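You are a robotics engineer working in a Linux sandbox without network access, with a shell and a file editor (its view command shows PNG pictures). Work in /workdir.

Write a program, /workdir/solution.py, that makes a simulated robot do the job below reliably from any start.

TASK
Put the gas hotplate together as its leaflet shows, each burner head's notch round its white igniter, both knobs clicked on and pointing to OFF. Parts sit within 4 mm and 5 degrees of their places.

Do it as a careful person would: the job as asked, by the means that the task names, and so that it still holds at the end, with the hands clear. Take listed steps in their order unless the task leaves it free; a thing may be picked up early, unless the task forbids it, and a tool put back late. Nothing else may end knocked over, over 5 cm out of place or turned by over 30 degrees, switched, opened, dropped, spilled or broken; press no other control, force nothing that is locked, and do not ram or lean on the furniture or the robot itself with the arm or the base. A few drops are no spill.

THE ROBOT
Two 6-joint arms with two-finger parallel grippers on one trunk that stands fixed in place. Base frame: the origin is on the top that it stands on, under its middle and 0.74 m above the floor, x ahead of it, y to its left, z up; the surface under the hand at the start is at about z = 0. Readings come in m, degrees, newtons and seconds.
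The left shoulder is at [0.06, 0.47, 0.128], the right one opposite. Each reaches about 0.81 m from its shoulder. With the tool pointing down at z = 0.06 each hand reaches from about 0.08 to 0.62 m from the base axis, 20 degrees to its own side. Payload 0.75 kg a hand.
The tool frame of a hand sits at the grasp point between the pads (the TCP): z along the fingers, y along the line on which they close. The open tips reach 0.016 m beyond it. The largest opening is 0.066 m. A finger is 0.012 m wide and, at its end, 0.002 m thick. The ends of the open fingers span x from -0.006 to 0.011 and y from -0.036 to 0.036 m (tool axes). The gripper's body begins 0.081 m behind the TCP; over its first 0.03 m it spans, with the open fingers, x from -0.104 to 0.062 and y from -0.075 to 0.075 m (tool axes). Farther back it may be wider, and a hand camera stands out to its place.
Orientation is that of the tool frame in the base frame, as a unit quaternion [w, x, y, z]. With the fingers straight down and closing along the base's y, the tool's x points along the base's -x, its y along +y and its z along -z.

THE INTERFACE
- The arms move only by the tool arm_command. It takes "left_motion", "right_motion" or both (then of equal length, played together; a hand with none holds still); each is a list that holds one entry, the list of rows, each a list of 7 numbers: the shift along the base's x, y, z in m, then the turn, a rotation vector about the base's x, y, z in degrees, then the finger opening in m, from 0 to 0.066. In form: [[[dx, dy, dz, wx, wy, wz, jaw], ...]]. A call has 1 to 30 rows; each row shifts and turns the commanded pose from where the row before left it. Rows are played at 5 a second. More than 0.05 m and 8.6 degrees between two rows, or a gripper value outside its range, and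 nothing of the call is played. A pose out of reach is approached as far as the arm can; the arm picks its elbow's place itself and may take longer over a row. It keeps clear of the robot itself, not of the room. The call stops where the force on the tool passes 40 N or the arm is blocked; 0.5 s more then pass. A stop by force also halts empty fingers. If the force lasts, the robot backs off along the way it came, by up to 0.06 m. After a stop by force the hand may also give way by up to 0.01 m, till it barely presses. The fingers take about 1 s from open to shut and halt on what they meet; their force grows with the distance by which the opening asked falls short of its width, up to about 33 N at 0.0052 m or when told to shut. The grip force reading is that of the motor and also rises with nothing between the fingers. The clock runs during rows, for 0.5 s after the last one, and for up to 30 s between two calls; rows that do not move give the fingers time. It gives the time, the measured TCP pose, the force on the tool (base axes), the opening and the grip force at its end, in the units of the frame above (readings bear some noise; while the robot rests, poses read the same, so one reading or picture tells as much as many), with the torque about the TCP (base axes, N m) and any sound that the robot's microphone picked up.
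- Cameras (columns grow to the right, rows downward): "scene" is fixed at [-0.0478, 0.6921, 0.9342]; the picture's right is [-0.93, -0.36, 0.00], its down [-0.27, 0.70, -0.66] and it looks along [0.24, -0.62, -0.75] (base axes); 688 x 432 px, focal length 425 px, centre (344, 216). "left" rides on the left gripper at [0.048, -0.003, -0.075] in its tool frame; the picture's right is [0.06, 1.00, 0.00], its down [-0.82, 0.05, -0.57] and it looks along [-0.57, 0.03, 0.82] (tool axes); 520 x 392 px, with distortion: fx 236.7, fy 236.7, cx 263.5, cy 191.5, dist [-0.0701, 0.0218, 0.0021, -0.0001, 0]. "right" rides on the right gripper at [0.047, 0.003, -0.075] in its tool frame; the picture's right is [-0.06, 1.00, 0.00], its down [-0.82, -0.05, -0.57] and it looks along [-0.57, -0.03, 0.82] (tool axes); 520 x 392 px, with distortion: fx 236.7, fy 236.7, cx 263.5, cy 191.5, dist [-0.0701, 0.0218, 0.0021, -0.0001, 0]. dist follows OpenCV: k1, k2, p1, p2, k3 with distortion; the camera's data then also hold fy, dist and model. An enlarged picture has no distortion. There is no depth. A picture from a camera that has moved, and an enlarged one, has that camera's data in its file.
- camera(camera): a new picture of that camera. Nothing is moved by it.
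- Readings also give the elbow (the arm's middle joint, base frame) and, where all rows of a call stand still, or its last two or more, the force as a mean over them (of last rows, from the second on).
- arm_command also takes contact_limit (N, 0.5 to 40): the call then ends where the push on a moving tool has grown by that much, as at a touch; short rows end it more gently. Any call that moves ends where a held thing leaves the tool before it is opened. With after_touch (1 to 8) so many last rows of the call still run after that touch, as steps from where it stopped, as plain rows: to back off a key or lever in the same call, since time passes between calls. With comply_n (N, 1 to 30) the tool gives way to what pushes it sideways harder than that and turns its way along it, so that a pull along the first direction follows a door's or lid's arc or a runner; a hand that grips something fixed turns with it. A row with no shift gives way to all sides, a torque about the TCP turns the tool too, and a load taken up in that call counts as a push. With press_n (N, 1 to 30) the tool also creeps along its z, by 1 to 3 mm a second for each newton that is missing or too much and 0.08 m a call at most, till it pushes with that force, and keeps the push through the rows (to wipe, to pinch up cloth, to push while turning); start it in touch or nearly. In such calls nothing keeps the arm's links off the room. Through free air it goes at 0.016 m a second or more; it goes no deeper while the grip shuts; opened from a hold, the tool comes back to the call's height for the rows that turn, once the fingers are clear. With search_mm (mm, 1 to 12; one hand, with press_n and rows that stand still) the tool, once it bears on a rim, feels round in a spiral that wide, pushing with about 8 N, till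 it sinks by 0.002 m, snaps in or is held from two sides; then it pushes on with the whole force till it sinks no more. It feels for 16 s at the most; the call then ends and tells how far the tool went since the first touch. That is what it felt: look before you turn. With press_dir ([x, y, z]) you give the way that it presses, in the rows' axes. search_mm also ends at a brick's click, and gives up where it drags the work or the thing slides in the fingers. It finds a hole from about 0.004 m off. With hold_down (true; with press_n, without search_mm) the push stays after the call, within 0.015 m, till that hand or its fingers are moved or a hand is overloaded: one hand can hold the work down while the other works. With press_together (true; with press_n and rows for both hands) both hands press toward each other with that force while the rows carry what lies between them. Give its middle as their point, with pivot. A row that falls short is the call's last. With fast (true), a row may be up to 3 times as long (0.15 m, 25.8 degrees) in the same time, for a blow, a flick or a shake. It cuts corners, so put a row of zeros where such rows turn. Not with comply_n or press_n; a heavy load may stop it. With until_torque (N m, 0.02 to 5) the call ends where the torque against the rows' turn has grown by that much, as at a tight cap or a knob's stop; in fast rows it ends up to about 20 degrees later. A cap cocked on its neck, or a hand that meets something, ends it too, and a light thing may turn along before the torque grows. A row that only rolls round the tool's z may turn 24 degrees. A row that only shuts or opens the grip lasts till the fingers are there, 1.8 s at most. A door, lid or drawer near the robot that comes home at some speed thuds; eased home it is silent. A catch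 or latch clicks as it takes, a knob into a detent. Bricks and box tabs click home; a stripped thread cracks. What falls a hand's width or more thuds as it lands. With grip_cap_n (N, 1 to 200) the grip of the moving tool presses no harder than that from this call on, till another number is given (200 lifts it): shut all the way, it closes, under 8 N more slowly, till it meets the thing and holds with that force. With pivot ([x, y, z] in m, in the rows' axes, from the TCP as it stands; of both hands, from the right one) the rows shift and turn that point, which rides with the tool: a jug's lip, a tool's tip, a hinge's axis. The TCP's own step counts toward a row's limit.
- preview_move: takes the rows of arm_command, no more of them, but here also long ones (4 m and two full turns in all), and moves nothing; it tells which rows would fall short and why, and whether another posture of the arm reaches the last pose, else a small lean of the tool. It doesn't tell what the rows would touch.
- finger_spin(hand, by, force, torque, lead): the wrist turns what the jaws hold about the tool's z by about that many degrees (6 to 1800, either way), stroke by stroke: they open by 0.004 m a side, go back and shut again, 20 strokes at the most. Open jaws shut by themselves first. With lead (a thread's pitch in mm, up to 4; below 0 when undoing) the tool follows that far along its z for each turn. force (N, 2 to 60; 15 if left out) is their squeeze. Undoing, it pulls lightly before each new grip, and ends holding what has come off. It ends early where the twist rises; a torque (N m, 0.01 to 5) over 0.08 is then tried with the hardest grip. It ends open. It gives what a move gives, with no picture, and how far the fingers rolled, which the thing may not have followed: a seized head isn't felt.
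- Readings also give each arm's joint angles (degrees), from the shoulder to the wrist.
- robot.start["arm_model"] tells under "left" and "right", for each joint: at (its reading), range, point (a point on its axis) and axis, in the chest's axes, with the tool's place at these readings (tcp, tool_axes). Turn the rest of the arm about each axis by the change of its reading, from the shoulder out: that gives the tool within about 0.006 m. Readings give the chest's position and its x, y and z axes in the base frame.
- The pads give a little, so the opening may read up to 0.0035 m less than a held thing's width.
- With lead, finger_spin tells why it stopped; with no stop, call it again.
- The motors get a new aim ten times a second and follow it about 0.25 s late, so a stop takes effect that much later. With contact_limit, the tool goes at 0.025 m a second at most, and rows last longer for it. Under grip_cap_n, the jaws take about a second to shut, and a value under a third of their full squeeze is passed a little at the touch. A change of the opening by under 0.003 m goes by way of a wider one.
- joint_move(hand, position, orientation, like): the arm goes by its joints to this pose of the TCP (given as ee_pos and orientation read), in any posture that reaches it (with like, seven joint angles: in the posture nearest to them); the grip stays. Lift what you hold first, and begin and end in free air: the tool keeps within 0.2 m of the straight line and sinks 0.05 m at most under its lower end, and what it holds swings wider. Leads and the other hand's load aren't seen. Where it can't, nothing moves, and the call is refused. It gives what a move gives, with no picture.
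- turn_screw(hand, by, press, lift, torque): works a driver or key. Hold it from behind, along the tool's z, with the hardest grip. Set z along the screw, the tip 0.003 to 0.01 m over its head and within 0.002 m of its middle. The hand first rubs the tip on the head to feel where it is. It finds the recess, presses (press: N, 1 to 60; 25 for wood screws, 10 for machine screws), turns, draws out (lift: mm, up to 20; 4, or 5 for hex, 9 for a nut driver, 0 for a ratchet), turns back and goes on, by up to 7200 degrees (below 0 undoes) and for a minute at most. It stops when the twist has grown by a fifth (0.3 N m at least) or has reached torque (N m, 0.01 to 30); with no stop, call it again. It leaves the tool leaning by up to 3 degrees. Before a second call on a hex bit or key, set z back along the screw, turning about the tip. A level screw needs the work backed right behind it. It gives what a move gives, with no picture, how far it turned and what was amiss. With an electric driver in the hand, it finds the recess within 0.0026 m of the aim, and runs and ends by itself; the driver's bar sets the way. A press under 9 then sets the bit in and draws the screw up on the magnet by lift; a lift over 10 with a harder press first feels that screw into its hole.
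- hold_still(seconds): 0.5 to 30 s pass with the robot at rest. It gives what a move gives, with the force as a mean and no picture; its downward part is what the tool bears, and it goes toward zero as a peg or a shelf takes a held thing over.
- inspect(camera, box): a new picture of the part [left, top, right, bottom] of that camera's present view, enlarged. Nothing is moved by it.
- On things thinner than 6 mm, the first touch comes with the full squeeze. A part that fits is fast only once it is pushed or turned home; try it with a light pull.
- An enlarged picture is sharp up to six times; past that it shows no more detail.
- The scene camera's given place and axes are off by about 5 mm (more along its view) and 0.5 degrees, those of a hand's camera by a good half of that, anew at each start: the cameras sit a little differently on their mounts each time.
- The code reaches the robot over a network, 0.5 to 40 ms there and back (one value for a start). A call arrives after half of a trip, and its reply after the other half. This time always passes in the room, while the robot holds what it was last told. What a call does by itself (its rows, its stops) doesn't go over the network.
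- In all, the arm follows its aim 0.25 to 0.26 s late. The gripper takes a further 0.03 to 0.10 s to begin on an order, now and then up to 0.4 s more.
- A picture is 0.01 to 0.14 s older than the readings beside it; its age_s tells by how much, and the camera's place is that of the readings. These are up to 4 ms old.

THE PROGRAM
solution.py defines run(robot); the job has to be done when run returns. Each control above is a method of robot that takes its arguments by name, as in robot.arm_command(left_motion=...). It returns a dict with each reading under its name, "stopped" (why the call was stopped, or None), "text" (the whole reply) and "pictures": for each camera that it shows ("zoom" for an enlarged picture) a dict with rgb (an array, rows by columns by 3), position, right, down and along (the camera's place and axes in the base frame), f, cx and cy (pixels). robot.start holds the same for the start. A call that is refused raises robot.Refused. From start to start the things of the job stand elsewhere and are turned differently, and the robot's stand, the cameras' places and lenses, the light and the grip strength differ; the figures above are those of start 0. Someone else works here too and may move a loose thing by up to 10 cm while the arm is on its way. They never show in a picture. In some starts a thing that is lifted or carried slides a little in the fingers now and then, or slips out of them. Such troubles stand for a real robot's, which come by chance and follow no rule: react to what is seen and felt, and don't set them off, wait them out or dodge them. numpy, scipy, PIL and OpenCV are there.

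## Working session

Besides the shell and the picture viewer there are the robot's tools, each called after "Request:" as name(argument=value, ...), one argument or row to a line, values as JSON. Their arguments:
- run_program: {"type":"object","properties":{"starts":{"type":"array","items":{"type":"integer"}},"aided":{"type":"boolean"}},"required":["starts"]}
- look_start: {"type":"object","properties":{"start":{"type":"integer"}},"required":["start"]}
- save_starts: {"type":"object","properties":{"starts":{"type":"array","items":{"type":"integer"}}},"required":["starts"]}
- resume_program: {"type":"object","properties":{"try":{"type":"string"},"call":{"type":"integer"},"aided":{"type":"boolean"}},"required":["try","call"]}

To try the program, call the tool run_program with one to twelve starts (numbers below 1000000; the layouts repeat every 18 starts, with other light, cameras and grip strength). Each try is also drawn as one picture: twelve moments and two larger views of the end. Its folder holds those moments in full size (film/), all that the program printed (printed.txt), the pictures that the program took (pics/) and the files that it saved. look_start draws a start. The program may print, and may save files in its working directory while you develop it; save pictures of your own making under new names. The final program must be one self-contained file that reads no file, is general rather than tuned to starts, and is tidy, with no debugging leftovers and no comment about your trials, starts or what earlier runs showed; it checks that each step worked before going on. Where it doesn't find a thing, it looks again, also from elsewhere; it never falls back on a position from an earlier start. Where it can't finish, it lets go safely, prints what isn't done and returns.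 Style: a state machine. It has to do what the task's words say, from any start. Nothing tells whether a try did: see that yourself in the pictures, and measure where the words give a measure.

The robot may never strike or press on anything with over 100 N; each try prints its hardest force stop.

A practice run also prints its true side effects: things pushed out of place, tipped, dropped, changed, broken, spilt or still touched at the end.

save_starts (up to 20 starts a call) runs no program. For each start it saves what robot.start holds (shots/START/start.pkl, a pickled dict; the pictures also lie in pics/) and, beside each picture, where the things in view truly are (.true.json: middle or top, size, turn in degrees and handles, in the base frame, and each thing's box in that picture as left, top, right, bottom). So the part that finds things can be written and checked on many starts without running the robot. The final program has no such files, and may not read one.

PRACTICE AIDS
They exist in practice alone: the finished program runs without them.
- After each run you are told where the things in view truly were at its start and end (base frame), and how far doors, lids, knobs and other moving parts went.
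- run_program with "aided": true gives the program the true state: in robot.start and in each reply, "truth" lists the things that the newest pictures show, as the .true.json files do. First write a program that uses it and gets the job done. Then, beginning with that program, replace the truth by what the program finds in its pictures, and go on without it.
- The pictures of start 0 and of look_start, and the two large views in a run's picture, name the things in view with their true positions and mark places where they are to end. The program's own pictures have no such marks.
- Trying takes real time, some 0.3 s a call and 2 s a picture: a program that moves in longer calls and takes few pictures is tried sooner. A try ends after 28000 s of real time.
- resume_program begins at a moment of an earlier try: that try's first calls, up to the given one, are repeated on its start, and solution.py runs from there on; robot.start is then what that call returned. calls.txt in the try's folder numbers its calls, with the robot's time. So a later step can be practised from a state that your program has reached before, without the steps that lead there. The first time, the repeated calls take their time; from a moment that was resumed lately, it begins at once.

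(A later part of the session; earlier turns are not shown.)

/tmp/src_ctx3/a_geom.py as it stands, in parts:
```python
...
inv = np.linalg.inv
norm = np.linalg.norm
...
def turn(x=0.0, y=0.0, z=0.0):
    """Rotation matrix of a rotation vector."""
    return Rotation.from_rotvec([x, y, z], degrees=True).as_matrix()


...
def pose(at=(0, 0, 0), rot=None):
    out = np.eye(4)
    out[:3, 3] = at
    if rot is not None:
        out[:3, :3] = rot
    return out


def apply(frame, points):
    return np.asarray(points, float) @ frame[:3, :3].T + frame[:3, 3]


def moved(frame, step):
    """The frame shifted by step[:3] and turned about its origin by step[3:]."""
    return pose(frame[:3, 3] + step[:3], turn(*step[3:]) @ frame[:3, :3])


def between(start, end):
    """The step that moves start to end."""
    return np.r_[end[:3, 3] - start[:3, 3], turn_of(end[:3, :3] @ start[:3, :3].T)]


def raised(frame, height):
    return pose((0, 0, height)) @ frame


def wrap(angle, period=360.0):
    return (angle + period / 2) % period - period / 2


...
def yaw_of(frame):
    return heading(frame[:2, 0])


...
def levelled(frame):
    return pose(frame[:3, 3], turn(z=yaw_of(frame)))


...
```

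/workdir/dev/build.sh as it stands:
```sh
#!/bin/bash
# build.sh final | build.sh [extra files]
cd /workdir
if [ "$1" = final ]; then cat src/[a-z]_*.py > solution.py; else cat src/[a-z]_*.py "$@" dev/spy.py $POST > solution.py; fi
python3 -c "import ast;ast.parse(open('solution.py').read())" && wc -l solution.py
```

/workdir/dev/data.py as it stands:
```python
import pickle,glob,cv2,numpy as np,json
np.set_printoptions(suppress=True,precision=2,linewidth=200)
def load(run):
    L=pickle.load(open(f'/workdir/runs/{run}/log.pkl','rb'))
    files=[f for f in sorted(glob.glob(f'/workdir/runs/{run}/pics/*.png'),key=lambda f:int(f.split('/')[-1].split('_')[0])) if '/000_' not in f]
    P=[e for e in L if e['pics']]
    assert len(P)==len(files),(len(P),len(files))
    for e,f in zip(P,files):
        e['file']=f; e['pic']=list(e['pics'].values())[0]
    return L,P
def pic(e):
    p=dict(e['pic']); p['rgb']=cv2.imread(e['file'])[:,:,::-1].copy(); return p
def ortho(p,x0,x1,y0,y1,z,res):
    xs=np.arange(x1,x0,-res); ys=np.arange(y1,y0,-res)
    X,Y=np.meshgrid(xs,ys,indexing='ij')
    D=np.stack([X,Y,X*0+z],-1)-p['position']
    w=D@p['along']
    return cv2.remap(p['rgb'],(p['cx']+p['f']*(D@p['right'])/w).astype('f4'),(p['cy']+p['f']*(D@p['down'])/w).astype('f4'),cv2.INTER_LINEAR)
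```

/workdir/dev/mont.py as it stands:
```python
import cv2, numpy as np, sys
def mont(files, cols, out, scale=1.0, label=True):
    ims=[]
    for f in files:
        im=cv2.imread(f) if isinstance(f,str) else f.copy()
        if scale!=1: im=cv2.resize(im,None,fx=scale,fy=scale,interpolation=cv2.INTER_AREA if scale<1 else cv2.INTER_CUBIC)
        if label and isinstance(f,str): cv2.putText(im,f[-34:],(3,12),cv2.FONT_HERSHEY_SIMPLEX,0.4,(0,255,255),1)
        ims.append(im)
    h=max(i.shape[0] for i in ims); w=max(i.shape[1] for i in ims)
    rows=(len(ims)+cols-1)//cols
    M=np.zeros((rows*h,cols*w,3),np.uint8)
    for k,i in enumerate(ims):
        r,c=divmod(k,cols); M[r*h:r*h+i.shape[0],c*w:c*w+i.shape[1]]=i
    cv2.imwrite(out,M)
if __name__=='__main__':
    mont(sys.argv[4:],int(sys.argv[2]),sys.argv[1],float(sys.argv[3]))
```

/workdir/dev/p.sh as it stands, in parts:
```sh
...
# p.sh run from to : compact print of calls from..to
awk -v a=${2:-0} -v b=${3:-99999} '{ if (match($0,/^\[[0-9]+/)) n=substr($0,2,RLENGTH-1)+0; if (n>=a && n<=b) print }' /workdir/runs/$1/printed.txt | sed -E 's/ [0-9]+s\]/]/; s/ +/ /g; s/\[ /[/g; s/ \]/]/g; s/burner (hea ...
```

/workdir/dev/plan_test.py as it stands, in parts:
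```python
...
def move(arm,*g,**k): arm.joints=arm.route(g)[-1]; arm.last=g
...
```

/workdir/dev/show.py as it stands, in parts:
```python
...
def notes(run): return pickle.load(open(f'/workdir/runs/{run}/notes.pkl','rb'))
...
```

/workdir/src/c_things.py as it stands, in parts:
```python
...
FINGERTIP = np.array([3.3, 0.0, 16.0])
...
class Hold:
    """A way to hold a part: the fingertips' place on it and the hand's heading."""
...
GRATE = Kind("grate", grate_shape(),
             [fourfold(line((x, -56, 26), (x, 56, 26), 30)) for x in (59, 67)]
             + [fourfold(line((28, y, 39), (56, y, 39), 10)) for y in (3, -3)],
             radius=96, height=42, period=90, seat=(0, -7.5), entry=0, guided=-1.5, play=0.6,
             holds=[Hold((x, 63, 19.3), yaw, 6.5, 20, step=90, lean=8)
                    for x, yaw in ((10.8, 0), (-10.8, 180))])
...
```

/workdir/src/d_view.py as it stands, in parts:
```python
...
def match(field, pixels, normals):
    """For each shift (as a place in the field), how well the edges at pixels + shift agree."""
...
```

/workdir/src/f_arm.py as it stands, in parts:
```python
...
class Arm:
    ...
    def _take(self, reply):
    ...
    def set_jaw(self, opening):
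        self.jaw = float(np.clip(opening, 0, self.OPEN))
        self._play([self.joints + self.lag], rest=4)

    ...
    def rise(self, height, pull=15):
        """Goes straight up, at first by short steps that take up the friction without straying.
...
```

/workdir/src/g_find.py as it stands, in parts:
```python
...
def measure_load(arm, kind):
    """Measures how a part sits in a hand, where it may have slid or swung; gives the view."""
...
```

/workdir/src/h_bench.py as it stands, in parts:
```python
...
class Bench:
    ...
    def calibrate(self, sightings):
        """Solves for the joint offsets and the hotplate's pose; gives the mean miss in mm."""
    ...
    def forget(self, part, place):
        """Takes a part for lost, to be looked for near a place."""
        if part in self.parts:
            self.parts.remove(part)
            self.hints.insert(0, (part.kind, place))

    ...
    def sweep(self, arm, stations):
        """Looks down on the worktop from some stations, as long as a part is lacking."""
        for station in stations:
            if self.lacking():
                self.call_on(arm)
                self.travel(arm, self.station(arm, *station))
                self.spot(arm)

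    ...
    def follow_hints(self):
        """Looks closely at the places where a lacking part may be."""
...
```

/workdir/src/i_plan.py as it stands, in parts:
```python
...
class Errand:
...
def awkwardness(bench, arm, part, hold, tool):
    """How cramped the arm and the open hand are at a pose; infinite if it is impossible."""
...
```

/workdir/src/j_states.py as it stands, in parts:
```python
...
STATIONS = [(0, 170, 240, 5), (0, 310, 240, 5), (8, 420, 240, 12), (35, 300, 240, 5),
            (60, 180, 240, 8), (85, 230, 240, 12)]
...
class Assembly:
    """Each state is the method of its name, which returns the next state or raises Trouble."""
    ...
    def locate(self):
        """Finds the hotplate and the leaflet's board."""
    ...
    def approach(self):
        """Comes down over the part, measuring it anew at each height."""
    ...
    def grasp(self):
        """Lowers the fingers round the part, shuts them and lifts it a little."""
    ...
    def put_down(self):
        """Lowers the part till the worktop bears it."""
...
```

Request:
run_program(
  starts=[0,3,5,7,9,11,12,8],
  aided=true,
)

```text
start 0: the program ran to its end; ended at 1462 s after 1122 calls; force stops 0; side effects: none; picture: runs/015_start0/film.png
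truly, at the start (base frame, m): drip pan middle [0.322, 0.287, 0.01], turned -104.0 degrees; burner head middle [0.559, 0.274, 0.01], turned 105.0 degrees; burner cap middle [0.224, 0.405, 0.008], turned 44.0 degrees; small grate middle [0.467, -0.318, 0.021], turned -85.0 degrees; drip pan middle [0.073, 0.15, 0.01], turned 154.0 degrees; burner head middle [0.432, 0.439, 0.01], turned 114.0 degrees; burner cap middle [0.512, -0.448, 0.008], turned -166.0 degrees; small grate middle [0.213, -0.3, 0.021], turned -102.0 degrees; red knob middle [0.189, -0.445, 0.014], turned -50.0 degrees; red knob middle [0.334, -0.464, 0.014], turned -134.0 degrees; gas hotplate middle [0.349, -0.015, 0.039], turned -90.0 degrees; hotplate leaflet middle [0.642, -0.011, 0.133], turned -93.0 degrees
truly, at the end (base frame, m): drip pan middle [0.369, 0.072, 0.063], turned -94.0 degrees; burner head middle [0.37, -0.103, 0.072], turned -90.0 degrees; burner cap middle [0.371, 0.073, 0.084], turned 28.0 degrees; small grate middle [0.371, 0.072, 0.078], turned -180.0 degrees; drip pan middle [0.371, -0.102, 0.063], turned -172.0 degrees; burner head middle [0.37, 0.073, 0.072], turned -89.0 degrees; burner cap middle [0.371, -0.102, 0.084], turned -61.0 degrees; small grate middle [0.37, -0.104, 0.078], turned -90.0 degrees; red knob middle [0.262, 0.073, 0.08], turned -90.0 degrees; red knob middle [0.262, -0.103, 0.08], turned -90.0 degrees; coffee filter ring middle [0.355, -0.845, 0.013], turned -90.0 degrees; linen tray middle [0.375, 0.87, 0.023], turned 0.0 degrees; coffee basket middle [0.405, -0.965, 0.023], turned -90.0 degrees
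                                                                                                                                                                                                                                                                                                                                                                                                                                                                                                                                                                                                                                                                                                                                                                                                                                                                                                                                                                                                                                                                                                                                                                                                                                                                                                                                                                                                                                                                                                                                                                                                                                                                                                                                                                                                                                                                                                                                                                                                                                                                                                                                                                                                                                                                                                                                                                                                                                                                                                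                                                                                                  .

start 3: the program ran to its end; ended at 2079 s after 1571 calls; force stops 0; side effects: none; picture: runs/015_start3/film.png
truly, at the start (base frame, m): drip pan middle [0.388, 0.223, 0.01], turned 125.0 degrees; burner head middle [0.411, 0.388, 0.01], turned -156.0 degrees; burner cap middle [0.309, 0.396, 0.008], turned -76.0 degrees; small grate middle [0.443, -0.369, 0.021], turned -67.0 degrees; drip pan middle [0.113, 0.158, 0.01], turned -72.0 degrees; burner head middle [0.572, 0.253, 0.01], turned 88.0 degrees; burner cap middle [0.611, -0.448, 0.008], turned -171.0 degrees; small grate middle [0.08, -0.31, 0.021], turned -84.0 degrees; red knob middle [0.283, -0.489, 0.014], turned 102.0 degrees; red knob middle [0.437, -0.548, 0.014], turned -55.0 degrees; gas hotplate middle [0.348, -0.065, 0.039], turned -90.0 degrees; hotplate leaflet middle [0.642, -0.032, 0.133], turned -92.0 degrees
truly, at the end (base frame, m): drip pan middle [0.372, 0.023, 0.063], turned 167.0 degrees; burner head middle [0.37, 0.024, 0.072], turned -91.0 degrees; burner cap middle [0.37, 0.024, 0.084], turned 118.0 degrees; small grate middle [0.371, -0.154, 0.078], turned -90.0 degrees; drip pan middle [0.37, -0.151, 0.063], turned -11.0 degrees; burner head middle [0.37, -0.153, 0.072], turned -90.0 degrees; burner cap middle [0.371, -0.152, 0.084], turned -126.0 degrees; small grate middle [0.371, 0.023, 0.078], turned 180.0 degrees; red knob middle [0.262, 0.023, 0.08], turned -90.0 degrees; red knob middle [0.262, -0.153, 0.08], turned -90.0 degrees; linen tray middle [0.375, 0.82, 0.023], turned 0.0 degrees; coffee filter ring middle [0.355, -0.895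, 0.013], turned -90.0 degrees
                                                                                                                                                                                                                                                                                                                                                                                                                                                                                                                                                                                                                                                                                                                                                                                                                                                                                                                                                                                                                                                                                                                                                                                                                                                                                                                                                                                                                                                                                                                                                                                                                                                                                                                                                                                                                                                                                                                                                                                                                                                                                                                                                                                                                                                                                                                                                                                                                                                                 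                                                                                                                                 .

start 5: the program ran to its end; ended at 1466 s after 1114 calls; force stops 0; side effects: none; picture: runs/015_start5/film.png
truly, at the start (base frame, m): drip pan middle [0.521, 0.338, 0.01], turned -58.0 degrees; burner cap middle [0.381, 0.564, 0.008], turned -67.0 degrees; small grate middle [0.468, -0.294, 0.021], turned -112.0 degrees; drip pan middle [0.208, 0.325, 0.01], turned -130.0 degrees; burner head middle [0.216, 0.543, 0.01], turned -144.0 degrees; burner cap middle [0.38, -0.478, 0.008], turned 31.0 degrees; small grate middle [0.183, -0.266, 0.021], turned -71.0 degrees; red knob middle [0.315, -0.345, 0.014], turned 148.0 degrees; red knob middle [0.245, -0.42, 0.014], turned -62.0 degrees; gas hotplate middle [0.348, 0.035, 0.039], turned -90.0 degrees; hotplate leaflet middle [0.639, 0.025, 0.133], turned -91.0 degrees
truly, at the end (base frame, m): drip pan middle [0.372, -0.054, 0.063], turned -8.0 degrees; burner head middle [0.37, 0.123, 0.072], turned -91.0 degrees; burner cap middle [0.37, 0.122, 0.084], turned -127.0 degrees; small grate middle [0.37, 0.124, 0.078], turned 90.0 degrees; drip pan middle [0.37, 0.125, 0.063], turned -146.0 degrees; burner head middle [0.369, -0.053, 0.072], turned -89.0 degrees; burner cap middle [0.369, -0.052, 0.084], turned 76.0 degrees; small grate middle [0.37, -0.053, 0.078], turned -90.0 degrees; red knob middle [0.262, 0.123, 0.08], turned -90.0 degrees; red knob middle [0.262, -0.053, 0.08], turned -90.0 degrees; coffee filter ring middle [0.355, -0.795, 0.013], turned -90.0 degrees; coffee basket middle [0.405, -0.915, 0.023], turned -90.0 degrees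; linen tray middle [0.375, 0.92, 0.023], turned 0.0 degrees; pump stem middle [0.285, -0.985, 0.08], turned -90.0 degrees
                                                                                                                                                                                                                                                                                                                                                                                                                                                                                                                                                                                                                                                                                                                                                                                                                                                                                                                                                                                                                                                                                                                                                                                                                                                                                                                                                                                                                                                                                                                                                                                                                                                                                                                                                                                                                                                                                                                                                                                                                                                                                                                                                                                                                                                                                                                                                                     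                                                                                                                                                                                                                             .

start 7: the program ran to its end; ended at 3224 s after 2061 calls; force stops 1, the hardest at 42 N; side effects: none; picture: runs/015_start7/film.png
truly, at the start (base frame, m): drip pan middle [0.47, 0.383, 0.01], turned -87.0 degrees; burner head middle [0.462, 0.544, 0.01], turned -65.0 degrees; burner cap middle [0.226, 0.468, 0.008], turned -105.0 degrees; small grate middle [0.364, -0.237, 0.021], turned 85.0 degrees; drip pan middle [0.069, 0.188, 0.01], turned -1.0 degrees; burner head middle [0.186, 0.563, 0.01], turned -24.0 degrees; burner cap middle [0.225, -0.468, 0.008], turned 140.0 degrees; small grate middle [0.187, -0.261, 0.021], turned 170.0 degrees; red knob middle [0.408, -0.393, 0.014], turned 128.0 degrees; red knob middle [0.477, -0.389, 0.014], turned -47.0 degrees; gas hotplate middle [0.298, 0.035, 0.039], turned -90.0 degrees; hotplate leaflet middle [0.559, -0.034, 0.133], turned -89.0 degrees
truly, at the end (base frame, m): drip pan middle [0.32, -0.053, 0.063], turned 134.0 degrees; burner head middle [0.32, 0.122, 0.072], turned -91.0 degrees; burner cap middle [0.319, 0.123, 0.084], turned -144.0 degrees; small grate middle [0.387, 0.439, 0.021], turned -83.0 degrees; drip pan middle [0.321, 0.124, 0.063], turned 41.0 degrees; burner head middle [0.32, -0.052, 0.072], turned -89.0 degrees; burner cap middle [0.32, -0.051, 0.084], turned -175.0 degrees; small grate middle [0.319, -0.052, 0.078], turned -180.0 degrees; red knob middle [0.408, -0.393, 0.014], turned 128.0 degrees; red knob middle [0.477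, -0.389, 0.014], turned -47.0 degrees; coffee filter ring middle [0.305, -0.795, 0.013], turned -90.0 degrees; coffee basket middle [0.355, -0.915, 0.023], turned -90.0 degrees; linen tray middle [0.325, 0.92, 0.023], turned 0.0 degrees; pump stem middle [0.235, -0.985, 0.08], turned -90.0 degrees
                                                                                                                                                                                                                                                                                                                                                                                                                                                                                                                                                                                                                                                                                                                                                                                                                                                                                                                                                                                                                                                                                                                                                                                                                                                                                                                                                                                                                                                                                                                                                                                                                                                                                                                                                                                                                                                                                                                                                                                                                                                                                                                                                                                    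                                                                                                                                                                                                                                                                                                                                                                                                              .

start 9: the program ran to its end; ended at 1394 s after 1097 calls; force stops 0; side effects: none; picture: runs/015_start9/film.png
truly, at the start (base frame, m): drip pan middle [0.434, 0.264, 0.01], turned -105.0 degrees; burner head middle [0.409, 0.437, 0.01], turned 40.0 degrees; burner cap middle [0.117, 0.092, 0.008], turned -153.0 degrees; small grate middle [0.546, -0.394, 0.021], turned -44.0 degrees; drip pan middle [0.263, 0.233, 0.01], turned 111.0 degrees; burner head middle [0.239, 0.438, 0.01], turned -54.0 degrees; burner cap middle [0.339, -0.503, 0.008], turned -125.0 degrees; small grate middle [0.328, -0.351, 0.021], turned -97.0 degrees; red knob middle [0.269, -0.606, 0.014], turned 21.0 degrees; red knob middle [0.189, -0.402, 0.014], turned 149.0 degrees; gas hotplate middle [0.349, -0.065, 0.039], turned -90.0 degrees; hotplate leaflet middle [0.629, -0.027, 0.133], turned -87.0 degrees
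truly, at the end (base frame, m): drip pan middle [0.371, -0.152, 0.063], turned -78.0 degrees; burner head middle [0.37, 0.024, 0.072], turned -90.0 degrees; burner cap middle [0.371, 0.023, 0.084], turned -108.0 degrees; small grate middle [0.37, 0.024, 0.078], turned 90.0 degrees; drip pan middle [0.371, 0.023, 0.063], turned 49.0 degrees; burner head middle [0.371, -0.153, 0.072], turned -90.0 degrees; burner cap middle [0.372, -0.152, 0.084], turned -19.0 degrees; small grate middle [0.371, -0.153, 0.078], turned -90.0 degrees; red knob middle [0.262, -0.153, 0.08], turned -90.0 degrees; linen tray middle [0.375, 0.82, 0.023], turned 0.0 degrees; coffee filter ring middle [0.355, -0.895, 0.013], turned -90.0 degrees
                                                                                                                                                                                                                                                                                                                                                                                                                                                                                                                                                                                                                                                                                                                                                                                                                                                                                                                                                                                                                                                                                                                                                                                                                                                                                                                                                                                                                                                                                                                                                                                                                                                                                                                                    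                                                                                                                                                                                                                                                                                                                                                                                                                                                                                                                                                                                                                                                                                                                                                                                                                                                              .

start 11: the program ran to its end; ended at 1583 s after 1224 calls; force stops 0; side effects: none; picture: runs/015_start11/film.png
truly, at the start (base frame, m): drip pan middle [0.393, 0.312, 0.01], turned -111.0 degrees; burner head middle [0.565, 0.33, 0.01], turned -7.0 degrees; burner cap middle [0.525, 0.432, 0.008], turned 67.0 degrees; small grate middle [0.47, -0.305, 0.021], turned 152.0 degrees; drip pan middle [0.077, 0.241, 0.01], turned -106.0 degrees; burner head middle [0.438, 0.539, 0.01], turned -169.0 degrees; burner cap middle [0.437, -0.488, 0.008], turned -74.0 degrees; small grate middle [0.145, -0.256, 0.021], turned -179.0 degrees; red knob middle [0.335, -0.447, 0.014], turned 178.0 degrees; red knob middle [0.204, -0.409, 0.014], turned -56.0 degrees; gas hotplate middle [0.348, 0.035, 0.039], turned -90.0 degrees; hotplate leaflet middle [0.618, 0.038, 0.133], turned -93.0 degrees
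truly, at the end (base frame, m): drip pan middle [0.371, 0.122, 0.063], turned -146.0 degrees; burner head middle [0.37, -0.053, 0.072], turned -90.0 degrees; burner cap middle [0.371, 0.122, 0.084], turned 21.0 degrees; small grate middle [0.371, 0.123, 0.078], turned 90.0 degrees; drip pan middle [0.37, -0.053, 0.063], turned -4.0 degrees; burner head middle [0.37, 0.123, 0.072], turned -88.0 degrees; burner cap middle [0.371, -0.054, 0.084], turned -28.0 degrees; small grate middle [0.37, -0.053, 0.078], turned 91.0 degrees; red knob middle [0.262, -0.053, 0.08], turned -90.0 degrees; red knob middle [0.262, 0.123, 0.08], turned -90.0 degrees; coffee filter ring middle [0.355, -0.795, 0.013], turned -90.0 degrees; linen tray middle [0.375, 0.92, 0.023], turned 0.0 degrees; coffee basket middle [0.405, -0.915, 0.023], turned -90.0 degrees; pump stem middle [0.285, -0.985, 0.08], turned -90.0 degrees
                                                                                                                                                                                                                                                                                                                                                                                                                                                                                                                                                                                                                                                                                                                                                                                                                                                                                                                                                                                                                                                                                                                                                                                                                                                                                                                                                                                                                                                                                                                                           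                                                                                                                                                                                                                                                                                                                                                                                                                                                                                                                                                                                                                                                                                                                                                                                                                                                                                                                                                                                                                                                       .

start 12: the program ran to its end; ended at 1478 s after 1178 calls; force stops 0; side effects: none; picture: runs/015_start12/film.png
truly, at the start (base frame, m): drip pan middle [0.422, 0.252, 0.01], turned -87.0 degrees; burner cap middle [0.31, 0.3, 0.008], turned 152.0 degrees; small grate middle [0.414, -0.355, 0.021], turned -88.0 degrees; drip pan middle [0.306, 0.47, 0.01], turned 90.0 degrees; burner head middle [0.479, 0.493, 0.01], turned 16.0 degrees; burner cap middle [0.245, -0.486, 0.008], turned -102.0 degrees; small grate middle [0.237, -0.336, 0.021], turned -171.0 degrees; red knob middle [0.468, -0.495, 0.014], turned -19.0 degrees; red knob middle [0.333, -0.471, 0.014], turned -164.0 degrees; gas hotplate middle [0.348, -0.015, 0.039],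 turned -90.0 degrees; hotplate leaflet middle [0.63, 0.106, 0.133], turned -87.0 degrees
truly, at the end (base frame, m): drip pan middle [0.369, -0.103, 0.063], turned -80.0 degrees; burner head middle [0.37, -0.103, 0.072], turned -88.0 degrees; burner cap middle [0.369, 0.074, 0.084], turned 153.0 degrees; small grate middle [0.369, -0.104, 0.078], turned -90.0 degrees; drip pan middle [0.371, 0.073, 0.063], turned 26.0 degrees; burner head middle [0.369, 0.073, 0.072], turned -92.0 degrees; burner cap middle [0.371, -0.103, 0.084], turned -12.0 degrees; small grate middle [0.37, 0.074, 0.078], turned -180.0 degrees; red knob middle [0.262, -0.103, 0.08], turned -90.0 degrees; red knob middle [0.262, 0.073, 0.08], turned -90.0 degrees; coffee filter ring middle [0.355, -0.845, 0.013], turned -90.0 degrees; linen tray middle [0.375, 0.87, 0.023], turned 0.0 degrees
                                                                                                                                                                                                                                                                                                                                                                                                                                                                                                                                                                                                                                                                                                                                                                                                                                                                                                                                                                                                                                                                                                                                                                                                                                                                                                                                                                                                                                                                                                                                                                             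                                                                                                                                                                                                                                                                                                                                                                                                                                                                                                                                                                                                                                                                                                                                                                                                                                                                                                                                                                                                                     .

start 8: the program ran to its end; ended at 1980 s after 1411 calls; force stops 1, the hardest at 40 N; side effects: none; picture: runs/015_start8/film.png
truly, at the start (base frame, m): drip pan middle [0.359, 0.375, 0.01], turned -84.0 degrees; burner head middle [0.501, 0.357, 0.01], turned -66.0 degrees; burner cap middle [0.2, 0.474, 0.008], turned 123.0 degrees; small grate middle [0.534, -0.296, 0.021], turned -20.0 degrees; drip pan middle [0.031, 0.267, 0.01], turned 178.0 degrees; burner head middle [0.331, 0.544, 0.01], turned -29.0 degrees; burner cap middle [0.336, -0.287, 0.008], turned 53.0 degrees; small grate middle [0.093, -0.282, 0.021], turned 124.0 degrees; red knob middle [0.251, -0.448, 0.014], turned 136.0 degrees; red knob middle [0.398, -0.39, 0.014], turned -118.0 degrees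; gas hotplate middle [0.298, 0.035, 0.039], turned -90.0 degrees; hotplate leaflet middle [0.583, 0.041, 0.133], turned -92.0 degrees; coffee filter ring middle [0.305, -0.795, 0.013], turned -90.0 degrees
truly, at the end (base frame, m): drip pan middle [0.32, 0.123, 0.063], turned -116.0 degrees; burner head middle [0.32, -0.053, 0.072], turned -91.0 degrees; burner cap middle [0.32, 0.123, 0.084], turned 62.0 degrees; small grate middle [0.319, 0.124, 0.078], turned 0.0 degrees; drip pan middle [0.321, -0.055, 0.063], turned -80.0 degrees; burner head middle [0.32, 0.123, 0.072], turned -93.0 degrees; burner cap middle [0.321, -0.052, 0.084], turned 68.0 degrees; small grate middle [0.32, -0.053, 0.078], turned 91.0 degrees; red knob middle [0.212, -0.053, 0.08], turned -90.0 degrees; coffee filter ring middle [0.305, -0.795, 0.013], turned -90.0 degrees; coffee basket middle [0.355, -0.915, 0.023], turned -90.0 degrees; linen tray middle [0.325, 0.92, 0.023], turned 0.0 degrees; pump stem middle [0.235, -0.985, 0.08], turned -90.0 degrees
                                                                                                                                                                                                                                                                                                                                                                                                                                                                                                                                                                                                                                                                                                                                                                                                                                                                                                                                                                                                                                                                                                                                                                                                                                                                                                                                                                                          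                                                                                                                                                                                                                                                                                                                                                                                                                                                                                                                                                                                                                                                                                                                                                                                                                                                                                                                                                                                                                                                                                                                                                                                                        .
```

```bash
cd /workdir; cat > dev/ev.sh <<'E'
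#!/bin/bash
# ev.sh NNN : the program's own prints per start
for d in /workdir/runs/$1_start*; do echo "== $(basename $d)"; awk '{ if (match($0,/^\[[0-9]+/)) n=substr($0,2,RLENGTH-1)+0; else if (length($0)<400) print n": "$0 }' $d/printed.txt | sed 's/; the commanded pose.*//' | cut -c1-130 | head -${2:-14}; done
E
chmod +x dev/ev.sh; dev/ev.sh 015
```

```text
== 015_start0
261: APPROACH: the burner head is not where it was
1121: real 1428 s, cpu 91 s, pictures 242
== 015_start11
1222: real 1619 s, cpu 127 s, pictures 250
== 015_start12
1177: real 1430 s, cpu 92 s, pictures 251
== 015_start3
807: GRASP: the grate does not sit right in the hand
836: VERIFY: the grate has not stayed where it was put
888: ALIGN: the grate does not sit right in the hand
980: GRASP: the grate does not sit right in the hand
1055: ALIGN: the grate does not sit right in the hand
1219: CARRY: the grate has left the fingers
1570: real 2162 s, cpu 252 s, pictures 323
== 015_start5
321: APPROACH: the burner head is not where it was
1112: real 1455 s, cpu 120 s, pictures 251
== 015_start7
810: CARRY: stopped in row 29 (right hand): the held thing left the tool
843: GRASP: the fingers do not get round the grate
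894: ALIGN: the grate does not sit right in the hand
904: PUT_DOWN: stopped in row 3 (left hand): the force on the tool passed its limit at 42 N (the readings are from after the stop)
967: APPROACH: the grate is not where it was
979: APPROACH: the grate is not where it was
1029: GRASP: the grate does not sit right in the hand
1123: ALIGN: the grate does not sit right in the hand
1211: CARRY: stopped in row 1 (left hand): the held thing left the tool
1266: GRASP: the grate does not sit right in the hand
1348: ALIGN: the grate does not sit right in the hand
1430: GRASP: the grate does not sit right in the hand
1510: GRASP: the grate does not sit right in the hand
1520: PUT_DOWN: stopped in row 2 (left hand): the held thing left the tool
== 015_start8
414: CARRY: stopped in row 6 (right hand): the held thing left the tool
760: ALIGN: the grate does not sit right in the hand
773: PUT_DOWN: stopped in row 2 (right hand): the force on the tool passed its limit at 40 N (the readings are from after the stop
813: GRASP: the fingers do not get round the grate
845: GRASP: the fingers do not get round the grate
896: CARRY: stopped in row 16 (right hand): the held thing left the tool
1411: real 2229 s, cpu 398 s, pictures 300
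== 015_start9
1096: real 1386 s, cpu 92 s, pictures 240
```

```bash
cd /workdir/dev; cat > grates.py <<'E'
from core import *
import sys,re
for run in sys.argv[1:]:
    L,P=load(run); N=pickle.load(open(f'/workdir/runs/{run}/notes.pkl','rb'))
    S=[m for m in N if m['what']=='state']; k=0
    for i,m in enumerate(S):
        if m['name']=='grasp' and m['kind']=='grate':
            end=next(s['n'] for s in S[i:] if s['name'] in('release','recover','finish'))
            g=[];f=0
            for e in L[m['n']:end]:
                for side in('left','right'):
                    a=e['args'].get(side+'_motion')
                    if a and a[0][0][6]==0: g.append(round(e[side+'_finger_gap']*1000,1)); f=max(f,e[side+'_gripper_force']); sd=side[0]
            out=[]
            for v in sorted({x['view'] for x in N if x['what']=='measure' and m['n']<x['view']<=end})[:2]:
                x=max((x for x in N if x['what']=='measure' and x['view']==v),key=lambda x:x['support'])
                tool=inv(x['out'])@x['frame']@inv(L[v-1]['frame'])@L[v-1]['tool']
                tool=max((pose(rot=turn(z=a))@tool for a in(0,90,180,270)),key=lambda t:apply(t,FINGERTIP)[1])
                out.append(f"{apply(tool,FINGERTIP).round(1)} lean{np.degrees(np.arcsin(-tool[0,2]*np.sign(tool[0,3]))):.0f} cant{np.degrees(np.arcsin(tool[1,2])):.0f} yaw{wrap(yaw_of(tool),180):.0f}")
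            k+=1
            if k<9 and g: print(run[4:],m['n'],sd,f'F{f:.0f}',g[0],g[min(4,len(g)-1)],g[-1],*out)
E
python3 grates.py 015_start0 015_start3 015_start5 015_start7 015_start8 015_start9 015_start11 015_start12 011_start3 011_start7 011_start0| sed -E 's/ +/ /g'
```

```text
start0 670 r F34 6.7 6.7 6.7 [ 9.4 63. 18.3] lean8 cant-1 yaw0 [ 9.4 62.9 18.2] lean8 cant-1 yaw0
start0 753 r F34 6.6 6.6 6.9 [ 9.1 62.9 18.6] lean8 cant-1 yaw0 [ 9.5 62.9 20.8] lean10 cant-1 yaw-0
start3 699 r F31 6.7 6.7 6.7 [-10.3 62.9 17.5] lean8 cant-2 yaw0 [-10. 62.7 15.5] lean9 cant-3 yaw0
start3 780 r F30 6.8 6.8 6.5 [10.3 62.9 19.1] lean25 cant-1 yaw1
start3 858 r F31 6.6 7.4 6.8 [-10.8 62. 18.4] lean14 cant-7 yaw2 [-8.4 62.7 17.8] lean36 cant-2 yaw1
start3 954 r F30 6.7 6.7 6.7 [ 9.6 62.8 19.5] lean25 cant-1 yaw-0
start3 1022 r F31 6.8 7.4 7.5 [-10.7 61.5 17.5] lean12 cant-8 yaw2 [-8.6 62.1 16.5] lean28 cant-9 yaw3
start3 1124 r F30 6.8 6.9 6.6 [10.3 62.8 19.4] lean24 cant-1 yaw-0 [ 9.2 63. 21. ] lean46 cant-2 yaw-0
start3 1192 l F31 6.7 6.7 14.4 [11.7 64.1 18.2] lean6 cant2 yaw1
start3 1245 l F31 7.1 7.1 7.1 [-9.1 62.9 18.9] lean9 cant-1 yaw0 [-9.1 63. 19.9] lean8 cant-0 yaw-0
start5 622 r F33 6.6 6.6 6.7 [-10.6 62.6 18.9] lean8 cant-1 yaw-0 [-10.5 62.6 18.7] lean8 cant-1 yaw-0
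start5 701 r F34 6.6 6.6 6.6 [-10.3 62.6 19.4] lean8 cant-1 yaw0 [-10.2 62.6 19.5] lean8 cant-1 yaw-0
start5 767 l F34 6.5 6.5 6.6 [11.4 62.2 15.9] lean5 cant-4 yaw-1 [10.5 62.5 15.6] lean9 cant-3 yaw-0
start7 696 r F21 6.9 6.9 7.3 [10.1 63.6 20.1] lean10 cant1 yaw1 [ 6.3 65. 19.2] lean-10 cant7 yaw1
start7 779 r F20 6.7 6.7 0.1 [-10.5 63. 20.8] lean7 cant-0 yaw0
start7 864 l F20 6.8 6.8 8.7 [10.8 62.7 18. ] lean9 cant-5 yaw0 [10.6 61.3 17.6] lean12 cant-16 yaw-2
start7 1002 l F20 9.1 6.8 6.8 [ 7.9 64. 22. ] lean22 cant7 yaw4
start7 1075 l F21 10.3 7.1 6.9 [-7.5 64.1 3.5] lean-14 cant4 yaw-1 [-8.8 64.8 11.1] lean-7 cant8 yaw-1
start7 1184 l F20 10.3 6.7 0.1 [ 8.2 63.7 21.1] lean18 cant6 yaw2
start7 1235 l F20 6.9 6.9 6.9 [-8.9 63.5 36.7] lean18 cant4 yaw-2
start8 722 r F28 6.6 6.6 6.7 [-11.7 63.3 24.2] lean12 cant2 yaw-1 [-13. 63.2 25.4] lean16 cant2 yaw-1
start8 868 r F28 6.7 6.7 0.0 [10.5 63.2 16.4] lean8 cant-2 yaw0
start8 920 r F28 6.7 6.6 6.7 [11.3 63.2 20.2] lean7 cant-1 yaw-0 [11.5 63.3 20.1] lean8 cant-1 yaw-0
start8 1000 r F28 7.0 7.0 7.0 [-11.7 62.3 16.9] lean7 cant-2 yaw-0 [-10.8 63.2 21.4] lean15 cant2 yaw-0
start8 1071 l F27 6.7 6.7 6.7 [10.1 63. 19.2] lean7 cant-1 yaw0 [10.5 62.4 17.7] lean7 cant-3 yaw-0
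start9 696 r F34 6.8 6.8 6.7 [-9.4 62.9 19.7] lean8 cant-0 yaw-0 [-8.9 63.4 24.8] lean12 cant-2 yaw-0
start9 774 r F34 6.6 6.6 6.7 [10.2 62.3 17.7] lean8 cant-1 yaw-0 [10.3 62.3 17.5] lean8 cant-2 yaw-1
start11 678 r F24 6.5 6.5 6.7 [-8.9 62.9 19.5] lean7 cant-1 yaw-0 [-9.1 62.7 18.6] lean8 cant-2 yaw0
start11 769 r F24 6.6 6.7 6.9 [-10.2 62.3 17.8] lean9 cant-8 yaw1 [-9.7 61.4 17.6] lean10 cant-17 yaw2
start11 867 l F24 6.6 6.7 7.6 [-11.1 62.6 17.6] lean8 cant-6 yaw0 [-11.6 62. 16.8] lean9 cant-8 yaw1
start12 679 r F30 6.6 6.6 6.6 [-9.8 62.9 20.6] lean7 cant-0 yaw-1 [-9.4 64. 22.8] lean6 cant0 yaw-1
start12 763 r F30 6.9 6.9 6.9 [-9.7 62.9 20.5] lean7 cant-1 yaw-0 [-9.3 64. 22.7] lean6 cant0 yaw-1
start12 831 l F30 6.9 6.9 6.9 [11.1 62.9 17.8] lean8 cant-1 yaw-0 [10.9 63.2 18.6] lean7 cant-1 yaw-0
start3 772 r F31 6.4 6.4 6.4 [-15.9 63.1 19.2] lean-0 cant-1 yaw0 [-15.9 62.9 18. ] lean0 cant-2 yaw-0
start3 844 r F30 6.8 6.8 6.8 [17.3 63. 17.7] lean3 cant0 yaw1
start7 725 r F21 6.8 6.8 7.3 [17.5 63.3 19.8] lean-2 cant-1 yaw1 [17. 63.9 25.3] lean-4 cant0 yaw2
start7 801 r F20 6.7 6.7 7.0 [-17.2 63. 20.9] lean-1 cant-0 yaw0 [-15.9 64. 20.2] lean5 cant-1 yaw-1
start7 869 l F21 6.8 6.8 7.0 [16.8 62. 16.2] lean1 cant-5 yaw-0 [15.5 66.3 21. ] lean5 cant-2 yaw-0
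start0 705 r F34 6.5 6.5 6.6 [16.3 63. 19.8] lean-1 cant-1 yaw0 [16.3 63.1 20. ] lean-1 cant-1 yaw0
start0 854 r F34 6.5 6.5 6.8 [-16.8 62.9 19.6] lean-0 cant-0 yaw-0 [-16.4 63.1 22.1] lean3 cant-1 yaw-1
start0 927 l F34 6.7 6.7 6.7 [-15.7 63.4 20.1] lean-2 cant-0 yaw-1 [-16.2 62.9 18.5] lean0 cant-1 yaw-0
```

```bash
cd /workdir/dev; cat > x_hold.py <<'E'
def run(robot):
    A=Assembly(robot); b=A.bench; A.locate(); A.calibrate()
    b.lacking=lambda: [GRATE] if sum(p.kind is GRATE for p in b.parts)<2 else []
    arm=b.arms[1]; b.sweep(arm,STATIONS)
    s=2**-.5
    H=dict(A=[Hold((0,45,31.8),y,36,48,90) for y in(0,180)],
           B=[Hold((0,46.8,26.5),y,39,52,90) for y in(0,180)],
           C=[Hold((85*s,85*s,12),y,20,34,90) for y in(-45,135)],
           D=[Hold((86*s,86*s,17),y,18.5,32,90) for y in(-45,135)],
           E=[Hold((x,63,18.3),y,6.5,20,90) for x,y in((14.5,0),(-14.5,180))],
           F=[Hold((0,34,30),y,5.8,18,90) for y in(90,-90)])
    def cap(n):
        r=robot.arm_command(right_motion=[[[0,0,0,0,0,0,arm.jaw/1000]]*10],grip_cap_n=n); arm._take(r); return r['right_gripper_force']
    def state():
        return between(inv(A.errand.tool),arm.grip).round(1) if measure_load(arm,GRATE) else np.full(6,99)
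    for name,holds in H.items():
        GRATE.holds=holds
        part=max((p for p in b.parts if p.kind is GRATE),key=lambda p:p.frame[0,3])
        _,hold,tool=min(((awkwardness(b,arm,part,h,part.frame@h.tool(a,0)),h,h.tool(a,0)) for h in holds for a in(0,90,180,270)),key=lambda x:x[0])
        A.errand=Errand(part,arm,hold,tool,levelled(part.frame),0,5)
        try:
            A.approach(); A.grasp()
            print('##',name,'lift',state(),arm.gap)
            t=arm.tool
            for k in range(2): arm.move(raised(t,60),moved(raised(t,40),np.array([-30,30,0,0,0,30])),t,speed=40)
            print('##',name,'shaken',state(),arm.gap)
            for n in (24,20,17,14,12,10,8,6):
                f=cap(n); arm.move(raised(t,25),t); d=state()
                print('##',name,n,f,d,arm.gap)
                if norm(d[3:])>9: break
            cap(200); A.put_down()
        except Trouble as x: print('##',name,x)
        arm.grip=None; arm.set_jaw(hold.opening); cap(200); arm.rise(40)
        b.forget(part,part.frame[:3,3]); b.follow_hints()
E
cd ..; dev/build.sh dev/x_hold.py
```

```text
2196 solution.py
```

Request:
run_program(
  starts=[5,3],
  aided=true,
)

```text
start 5: the program ran to its end; ended at 696 s after 507 calls; force stops 0; side effects: none; picture: runs/016_start5/film.png
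truly, at the start (base frame, m): drip pan middle [0.521, 0.338, 0.01], turned -58.0 degrees; burner cap middle [0.381, 0.564, 0.008], turned -67.0 degrees; small grate middle [0.468, -0.294, 0.021], turned -112.0 degrees; drip pan middle [0.208, 0.325, 0.01], turned -130.0 degrees; burner head middle [0.216, 0.543, 0.01], turned -144.0 degrees; burner cap middle [0.38, -0.478, 0.008], turned 31.0 degrees; small grate middle [0.183, -0.266, 0.021], turned -71.0 degrees; red knob middle [0.315, -0.345, 0.014], turned 148.0 degrees; red knob middle [0.245, -0.42, 0.014], turned -62.0 degrees; gas hotplate middle [0.348, 0.035, 0.039], turned -90.0 degrees; hotplate leaflet middle [0.639, 0.025, 0.133], turned -91.0 degrees
truly, at the end (base frame, m): drip pan middle [0.521, 0.338, 0.01], turned -58.0 degrees; burner head middle [0.495, 0.526, 0.01], turned 161.0 degrees; burner cap middle [0.381, 0.564, 0.008], turned -67.0 degrees; small grate middle [0.46, -0.313, 0.021], turned -115.0 degrees; drip pan middle [0.208, 0.325, 0.01], turned -130.0 degrees; burner head middle [0.216, 0.543, 0.01], turned -144.0 degrees; burner cap middle [0.38, -0.478, 0.008], turned 31.0 degrees; small grate middle [0.183, -0.266, 0.021], turned -71.0 degrees; red knob middle [0.315, -0.345, 0.014], turned 148.0 degrees; red knob middle [0.245, -0.42, 0.014], turned -62.0 degrees; gas hotplate middle [0.348, 0.035, 0.039], turned -90.0 degrees; linen tray middle [0.375, 0.92, 0.023], turned 0.0 degrees; hotplate leaflet middle [0.639, 0.025, 0.133], turned -91.0 degrees
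                                                                                                                                                                                                                                                                                                                                                                                                                                                                                                                                                                                                                                                                                                                                                                                                                                                                                                                                                                                                                                                                                                                                                                                                                                                                                                                                                                                                                                                                                                                                                                                                                                                                                                                                                                                                                                                                                                                                                                                                                                                                                                                                                                                                                                                                                                                                                                                                                                                                                                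                                                                                                  .

start 3: the program ran to its end; ended at 721 s after 506 calls; force stops 0; side effects: none; picture: runs/016_start3/film.png
truly, at the start (base frame, m): drip pan middle [0.388, 0.223, 0.01], turned 125.0 degrees; burner head middle [0.411, 0.388, 0.01], turned -156.0 degrees; burner cap middle [0.309, 0.396, 0.008], turned -76.0 degrees; small grate middle [0.443, -0.369, 0.021], turned -67.0 degrees; drip pan middle [0.113, 0.158, 0.01], turned -72.0 degrees; burner head middle [0.572, 0.253, 0.01], turned 88.0 degrees; burner cap middle [0.611, -0.448, 0.008], turned -171.0 degrees; small grate middle [0.08, -0.31, 0.021], turned -84.0 degrees; red knob middle [0.283, -0.489, 0.014], turned 102.0 degrees; red knob middle [0.437, -0.548, 0.014], turned -55.0 degrees; gas hotplate middle [0.348, -0.065, 0.039], turned -90.0 degrees; hotplate leaflet middle [0.642, -0.032, 0.133], turned -92.0 degrees
truly, at the end (base frame, m): drip pan middle [0.388, 0.223, 0.01], turned 125.0 degrees; burner head middle [0.411, 0.388, 0.01], turned -156.0 degrees; burner cap middle [0.309, 0.396, 0.008], turned -76.0 degrees; small grate middle [0.503, -0.374, 0.021], turned -70.0 degrees; drip pan middle [0.113, 0.158, 0.01], turned -72.0 degrees; burner head middle [0.572, 0.253, 0.01], turned 88.0 degrees; burner cap middle [0.611, -0.448, 0.008], turned -171.0 degrees; small grate middle [0.08, -0.31, 0.021], turned -84.0 degrees; red knob middle [0.283, -0.489, 0.014], turned 102.0 degrees; red knob middle [0.437, -0.548, 0.014], turned -55.0 degrees; linen tray middle [0.375, 0.82, 0.023], turned 0.0 degrees; gas hotplate middle [0.348, -0.065, 0.039],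 turned -90.0 degrees; hotplate leaflet middle [0.642, -0.032, 0.133], turned -92.0 degrees
                                                                                                                                                                                                                                                                                                                                                                                                                                                                                                                                                                                                                                                                                                                                                                                                                                                                                                                                                                                                                                                                                                                                                                                                                                                                                                                                                                                                                                                                                                                                                                                                                                                                                                                                                                                                                                                                                                                                                                                                                                                                                                                                                                                                                                                                                                                                                                                                    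                                                                                                                                                                                              .
```

```bash
cd /workdir; for s in 5 3; do grep "^##\|Error\|Trouble" runs/016_start$s/printed.txt | sed -E 's/ +/ /g; s/## //' | cut -c1-100; done
```

```text
A stopped in row 3 (right hand): the held thing left the tool; the commanded pose is now the measure
B lift [ 0.4 0.2 -2.3 -0.2 -0. 0. ] 38.0
B shaken [ 0.4 0.2 -2.3 -0.2 -0. 0. ] 38.0
B 24 20.4 [ 0.4 0.2 -2.3 -0.2 -0. 0. ] 38.0
B 20 20.4 [ 0.4 0.2 -2.4 -0.3 -0. 0. ] 38.0
B 17 16.4 [ 0.4 0.2 -2.4 -0.2 -0. 0. ] 38.199999999999996
B 14 13.5 [ 0.4 0.2 -2.4 -0.3 -0. 0. ] 38.199999999999996
B 12 13.7 [ 0.4 0.2 -2.4 -0.2 -0. 0. ] 38.199999999999996
B 10 9.6 [ 0.4 0.2 -2.4 -0.2 -0. 0. ] 38.3
B 8 10.3 [ 0.4 0.2 -2.3 -0.3 -0. 0. ] 38.3
B 6 7.3 [ 0.6 -1.6 1.1 2.8 0. -0.1] 39.199999999999996
C lift [ 0.3 1.3 -7.9 -3.6 1.6 -0.9] 17.8
C shaken [ 0.5 1.4 -8.4 -4. 1.8 -0.9] 17.8
C 24 20.5 [ 0.4 1.4 -8.4 -4. 1.8 -0.9] 17.9
C 20 20.8 [ 0.5 1.4 -8.4 -3.9 1.9 -0.9] 17.9
C 17 16.6 [ 0.6 1.3 -8.2 -3.9 2. -0.9] 17.9
C 14 13.6 [ 0.8 1.3 -7.8 -3.6 2.2 -1. ] 17.8
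C 12 13.3 [ 0.7 1.3 -7.8 -3.6 2.2 -1. ] 17.8
C 10 11.2 [ 1.3 0.7 -4.6 -1.7 2.6 -1.3] 18.9
C 8 7.9 [ 1.9 -2.7 10.4 7.5 3.1 -1. ] 21.1
C 6 8.1 [ 2. -2.8 10.7 7.7 3.1 -1. ] 21.1
D lift [-0.9 -0.6 -1.9 0.2 -0.1 -0.1] 17.7
D shaken [-1. -0.4 -2.3 -0.1 -0. -0.1] 17.8
D 24 20.4 [-0.9 -0.4 -2.3 -0.1 0. -0.1] 17.8
D 20 20.2 [-0.9 -0.4 -2.2 -0. 0. -0.1] 17.8
D 17 16.3 [-0.8 -0.4 -2.1 0. 0.1 -0.2] 18.2
D 14 15.6 [-0.7 -2.2 4.5 4. 0. -0.2] 19.0
D 12 13.1 [-0.7 -2.2 4.8 4.2 0. -0.2] 19.099999999999998
D 10 10.2 [-0.8 -4.7 11.5 8.4 -0. -0.1] 20.1
D 8 6.3 [-1.4 -4.5 12.3 7.7 -0.5 0.2] 19.7
D stopped in row 5 (right hand): the held thing left the tool; the commanded pose is now the measure
E lift [-1.4 0. 1.6 -1.4 -1. -0.2] 6.6
E shaken [-1.4 0.1 1.7 -1.5 -1. -0.2] 6.6
E 24 21.6 [-1.6 1.4 5.2 -4.3 -1.3 -0.2] 7.3
E 20 21.2 [-1.7 1.5 5.5 -4.6 -1.4 -0.2] 7.3
E 17 16.3 [ -2.1 4.9 11.5 -10.3 -2.5 0. ] 8.1
F lift [-1.4 -0.4 1. 0.2 -3.4 -0.1] 5.7
F shaken [-3.4 -0.4 2.7 0.1 -6.1 -0.1] 5.7
F 24 19.9 [-10.9 -1.1 7.7 1. -16.4 -0.2] 5.6
A the grate is not where it was
B lift [-1.1 0.3 -2.2 0. -0.5 0.2] 38.1
B shaken [-1.1 0.3 -2.2 0. -0.6 0.2] 38.1
B 24 30.6 [-1.1 0.3 -2.2 -0. -0.5 0.2] 38.1
B 20 18.2 [-1.1 0.3 -2.2 0. -0.6 0.2] 38.199999999999996
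B 17 18.4 [-1.1 0.3 -2.2 0. -0.6 0.2] 38.199999999999996
B 14 14.7 [-1.1 0.3 -2.2 0. -0.6 0.2] 38.1
B 12 12.5 [-1.1 0.3 -2.2 0. -0.6 0.2] 38.1
B 10 12.0 [-1.1 0.3 -2.2 -0. -0.6 0.2] 38.1
B 8 9.4 [-1.1 0.2 -2.1 0.1 -0.6 0.2] 38.199999999999996
B 6 6.4 [-1.3 -2. 2. 3.8 -0.5 0.2] 39.300000000000004
C lift [-1. 1.6 -4.6 -3.1 0.3 0.1] 18.1
C shaken [-0.8 1.6 -4.8 -3.3 0.6 -0. ] 17.7
C 24 29.9 [-0.6 1.7 -5.1 -3.5 0.7 -0.1] 17.7
C 20 18.2 [-0.6 1.6 -4.8 -3.3 0.8 -0.1] 17.9
C 17 18.6 [-0.5 1.6 -4.8 -3.3 0.9 -0.1] 17.9
C 14 15.0 [-0.2 1.6 -4.3 -3.1 1.2 -0.3] 18.0
C 12 13.9 [-0.9 0.6 1.1 0.4 0.9 0.2] 18.700000000000003
C 10 10.4 [-0.7 0.2 2.7 1.5 1.1 0.2] 19.0
C 8 10.5 [-0.7 0.1 3.1 1.8 1.1 0.1] 19.099999999999998
C 6 7.7 [-0.4 -1.9 9.4 6.5 1.4 0.1] 20.7
D lift [-0.8 -0.2 -2.1 -0.3 0.3 0.1] 17.8
D shaken [-0.8 -0.1 -2.3 -0.4 0.3 0.1] 17.8
D 24 29.8 [-0.8 -0.1 -2.3 -0.4 0.4 0.1] 17.4
D 20 18.2 [-0.7 -0.1 -2.3 -0.4 0.4 0. ] 17.9
D 17 18.1 [-0.7 -0.1 -2.2 -0.3 0.4 0. ] 17.9
D 14 16.6 [-0.5 -1.6 4.6 3.6 0.4 -0.2] 18.700000000000003
D 12 14.2 [-0.7 -2.9 8.2 6. 0.2 -0. ] 19.3
D 10 10.2 [-0.5 -5.1 14.4 9.2 0.3 -0.1] 20.2
E lift [ 0. -0.5 1.6 2. 0.1 0.2] 6.3
E shaken [ 0. -0.6 1.7 2.2 -0. 0.2] 6.3
E 24 29.8 [ 0.2 -1.1 1.3 2.4 -0. 0.1] 6.3
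E 20 16.9 [ 0.3 -7.1 12.2 13.5 -0.2 -0.3] 8.0
F lift [ 8.9 -0.5 6.1 0.4 14.4 0.2] 5.6
F shaken [10.6 -0.4 8. 0.3 16.6 0. ] 5.6
F 24 30.3 [10.4 -0.3 8.1 0.2 16.3 0.2] 5.6
```

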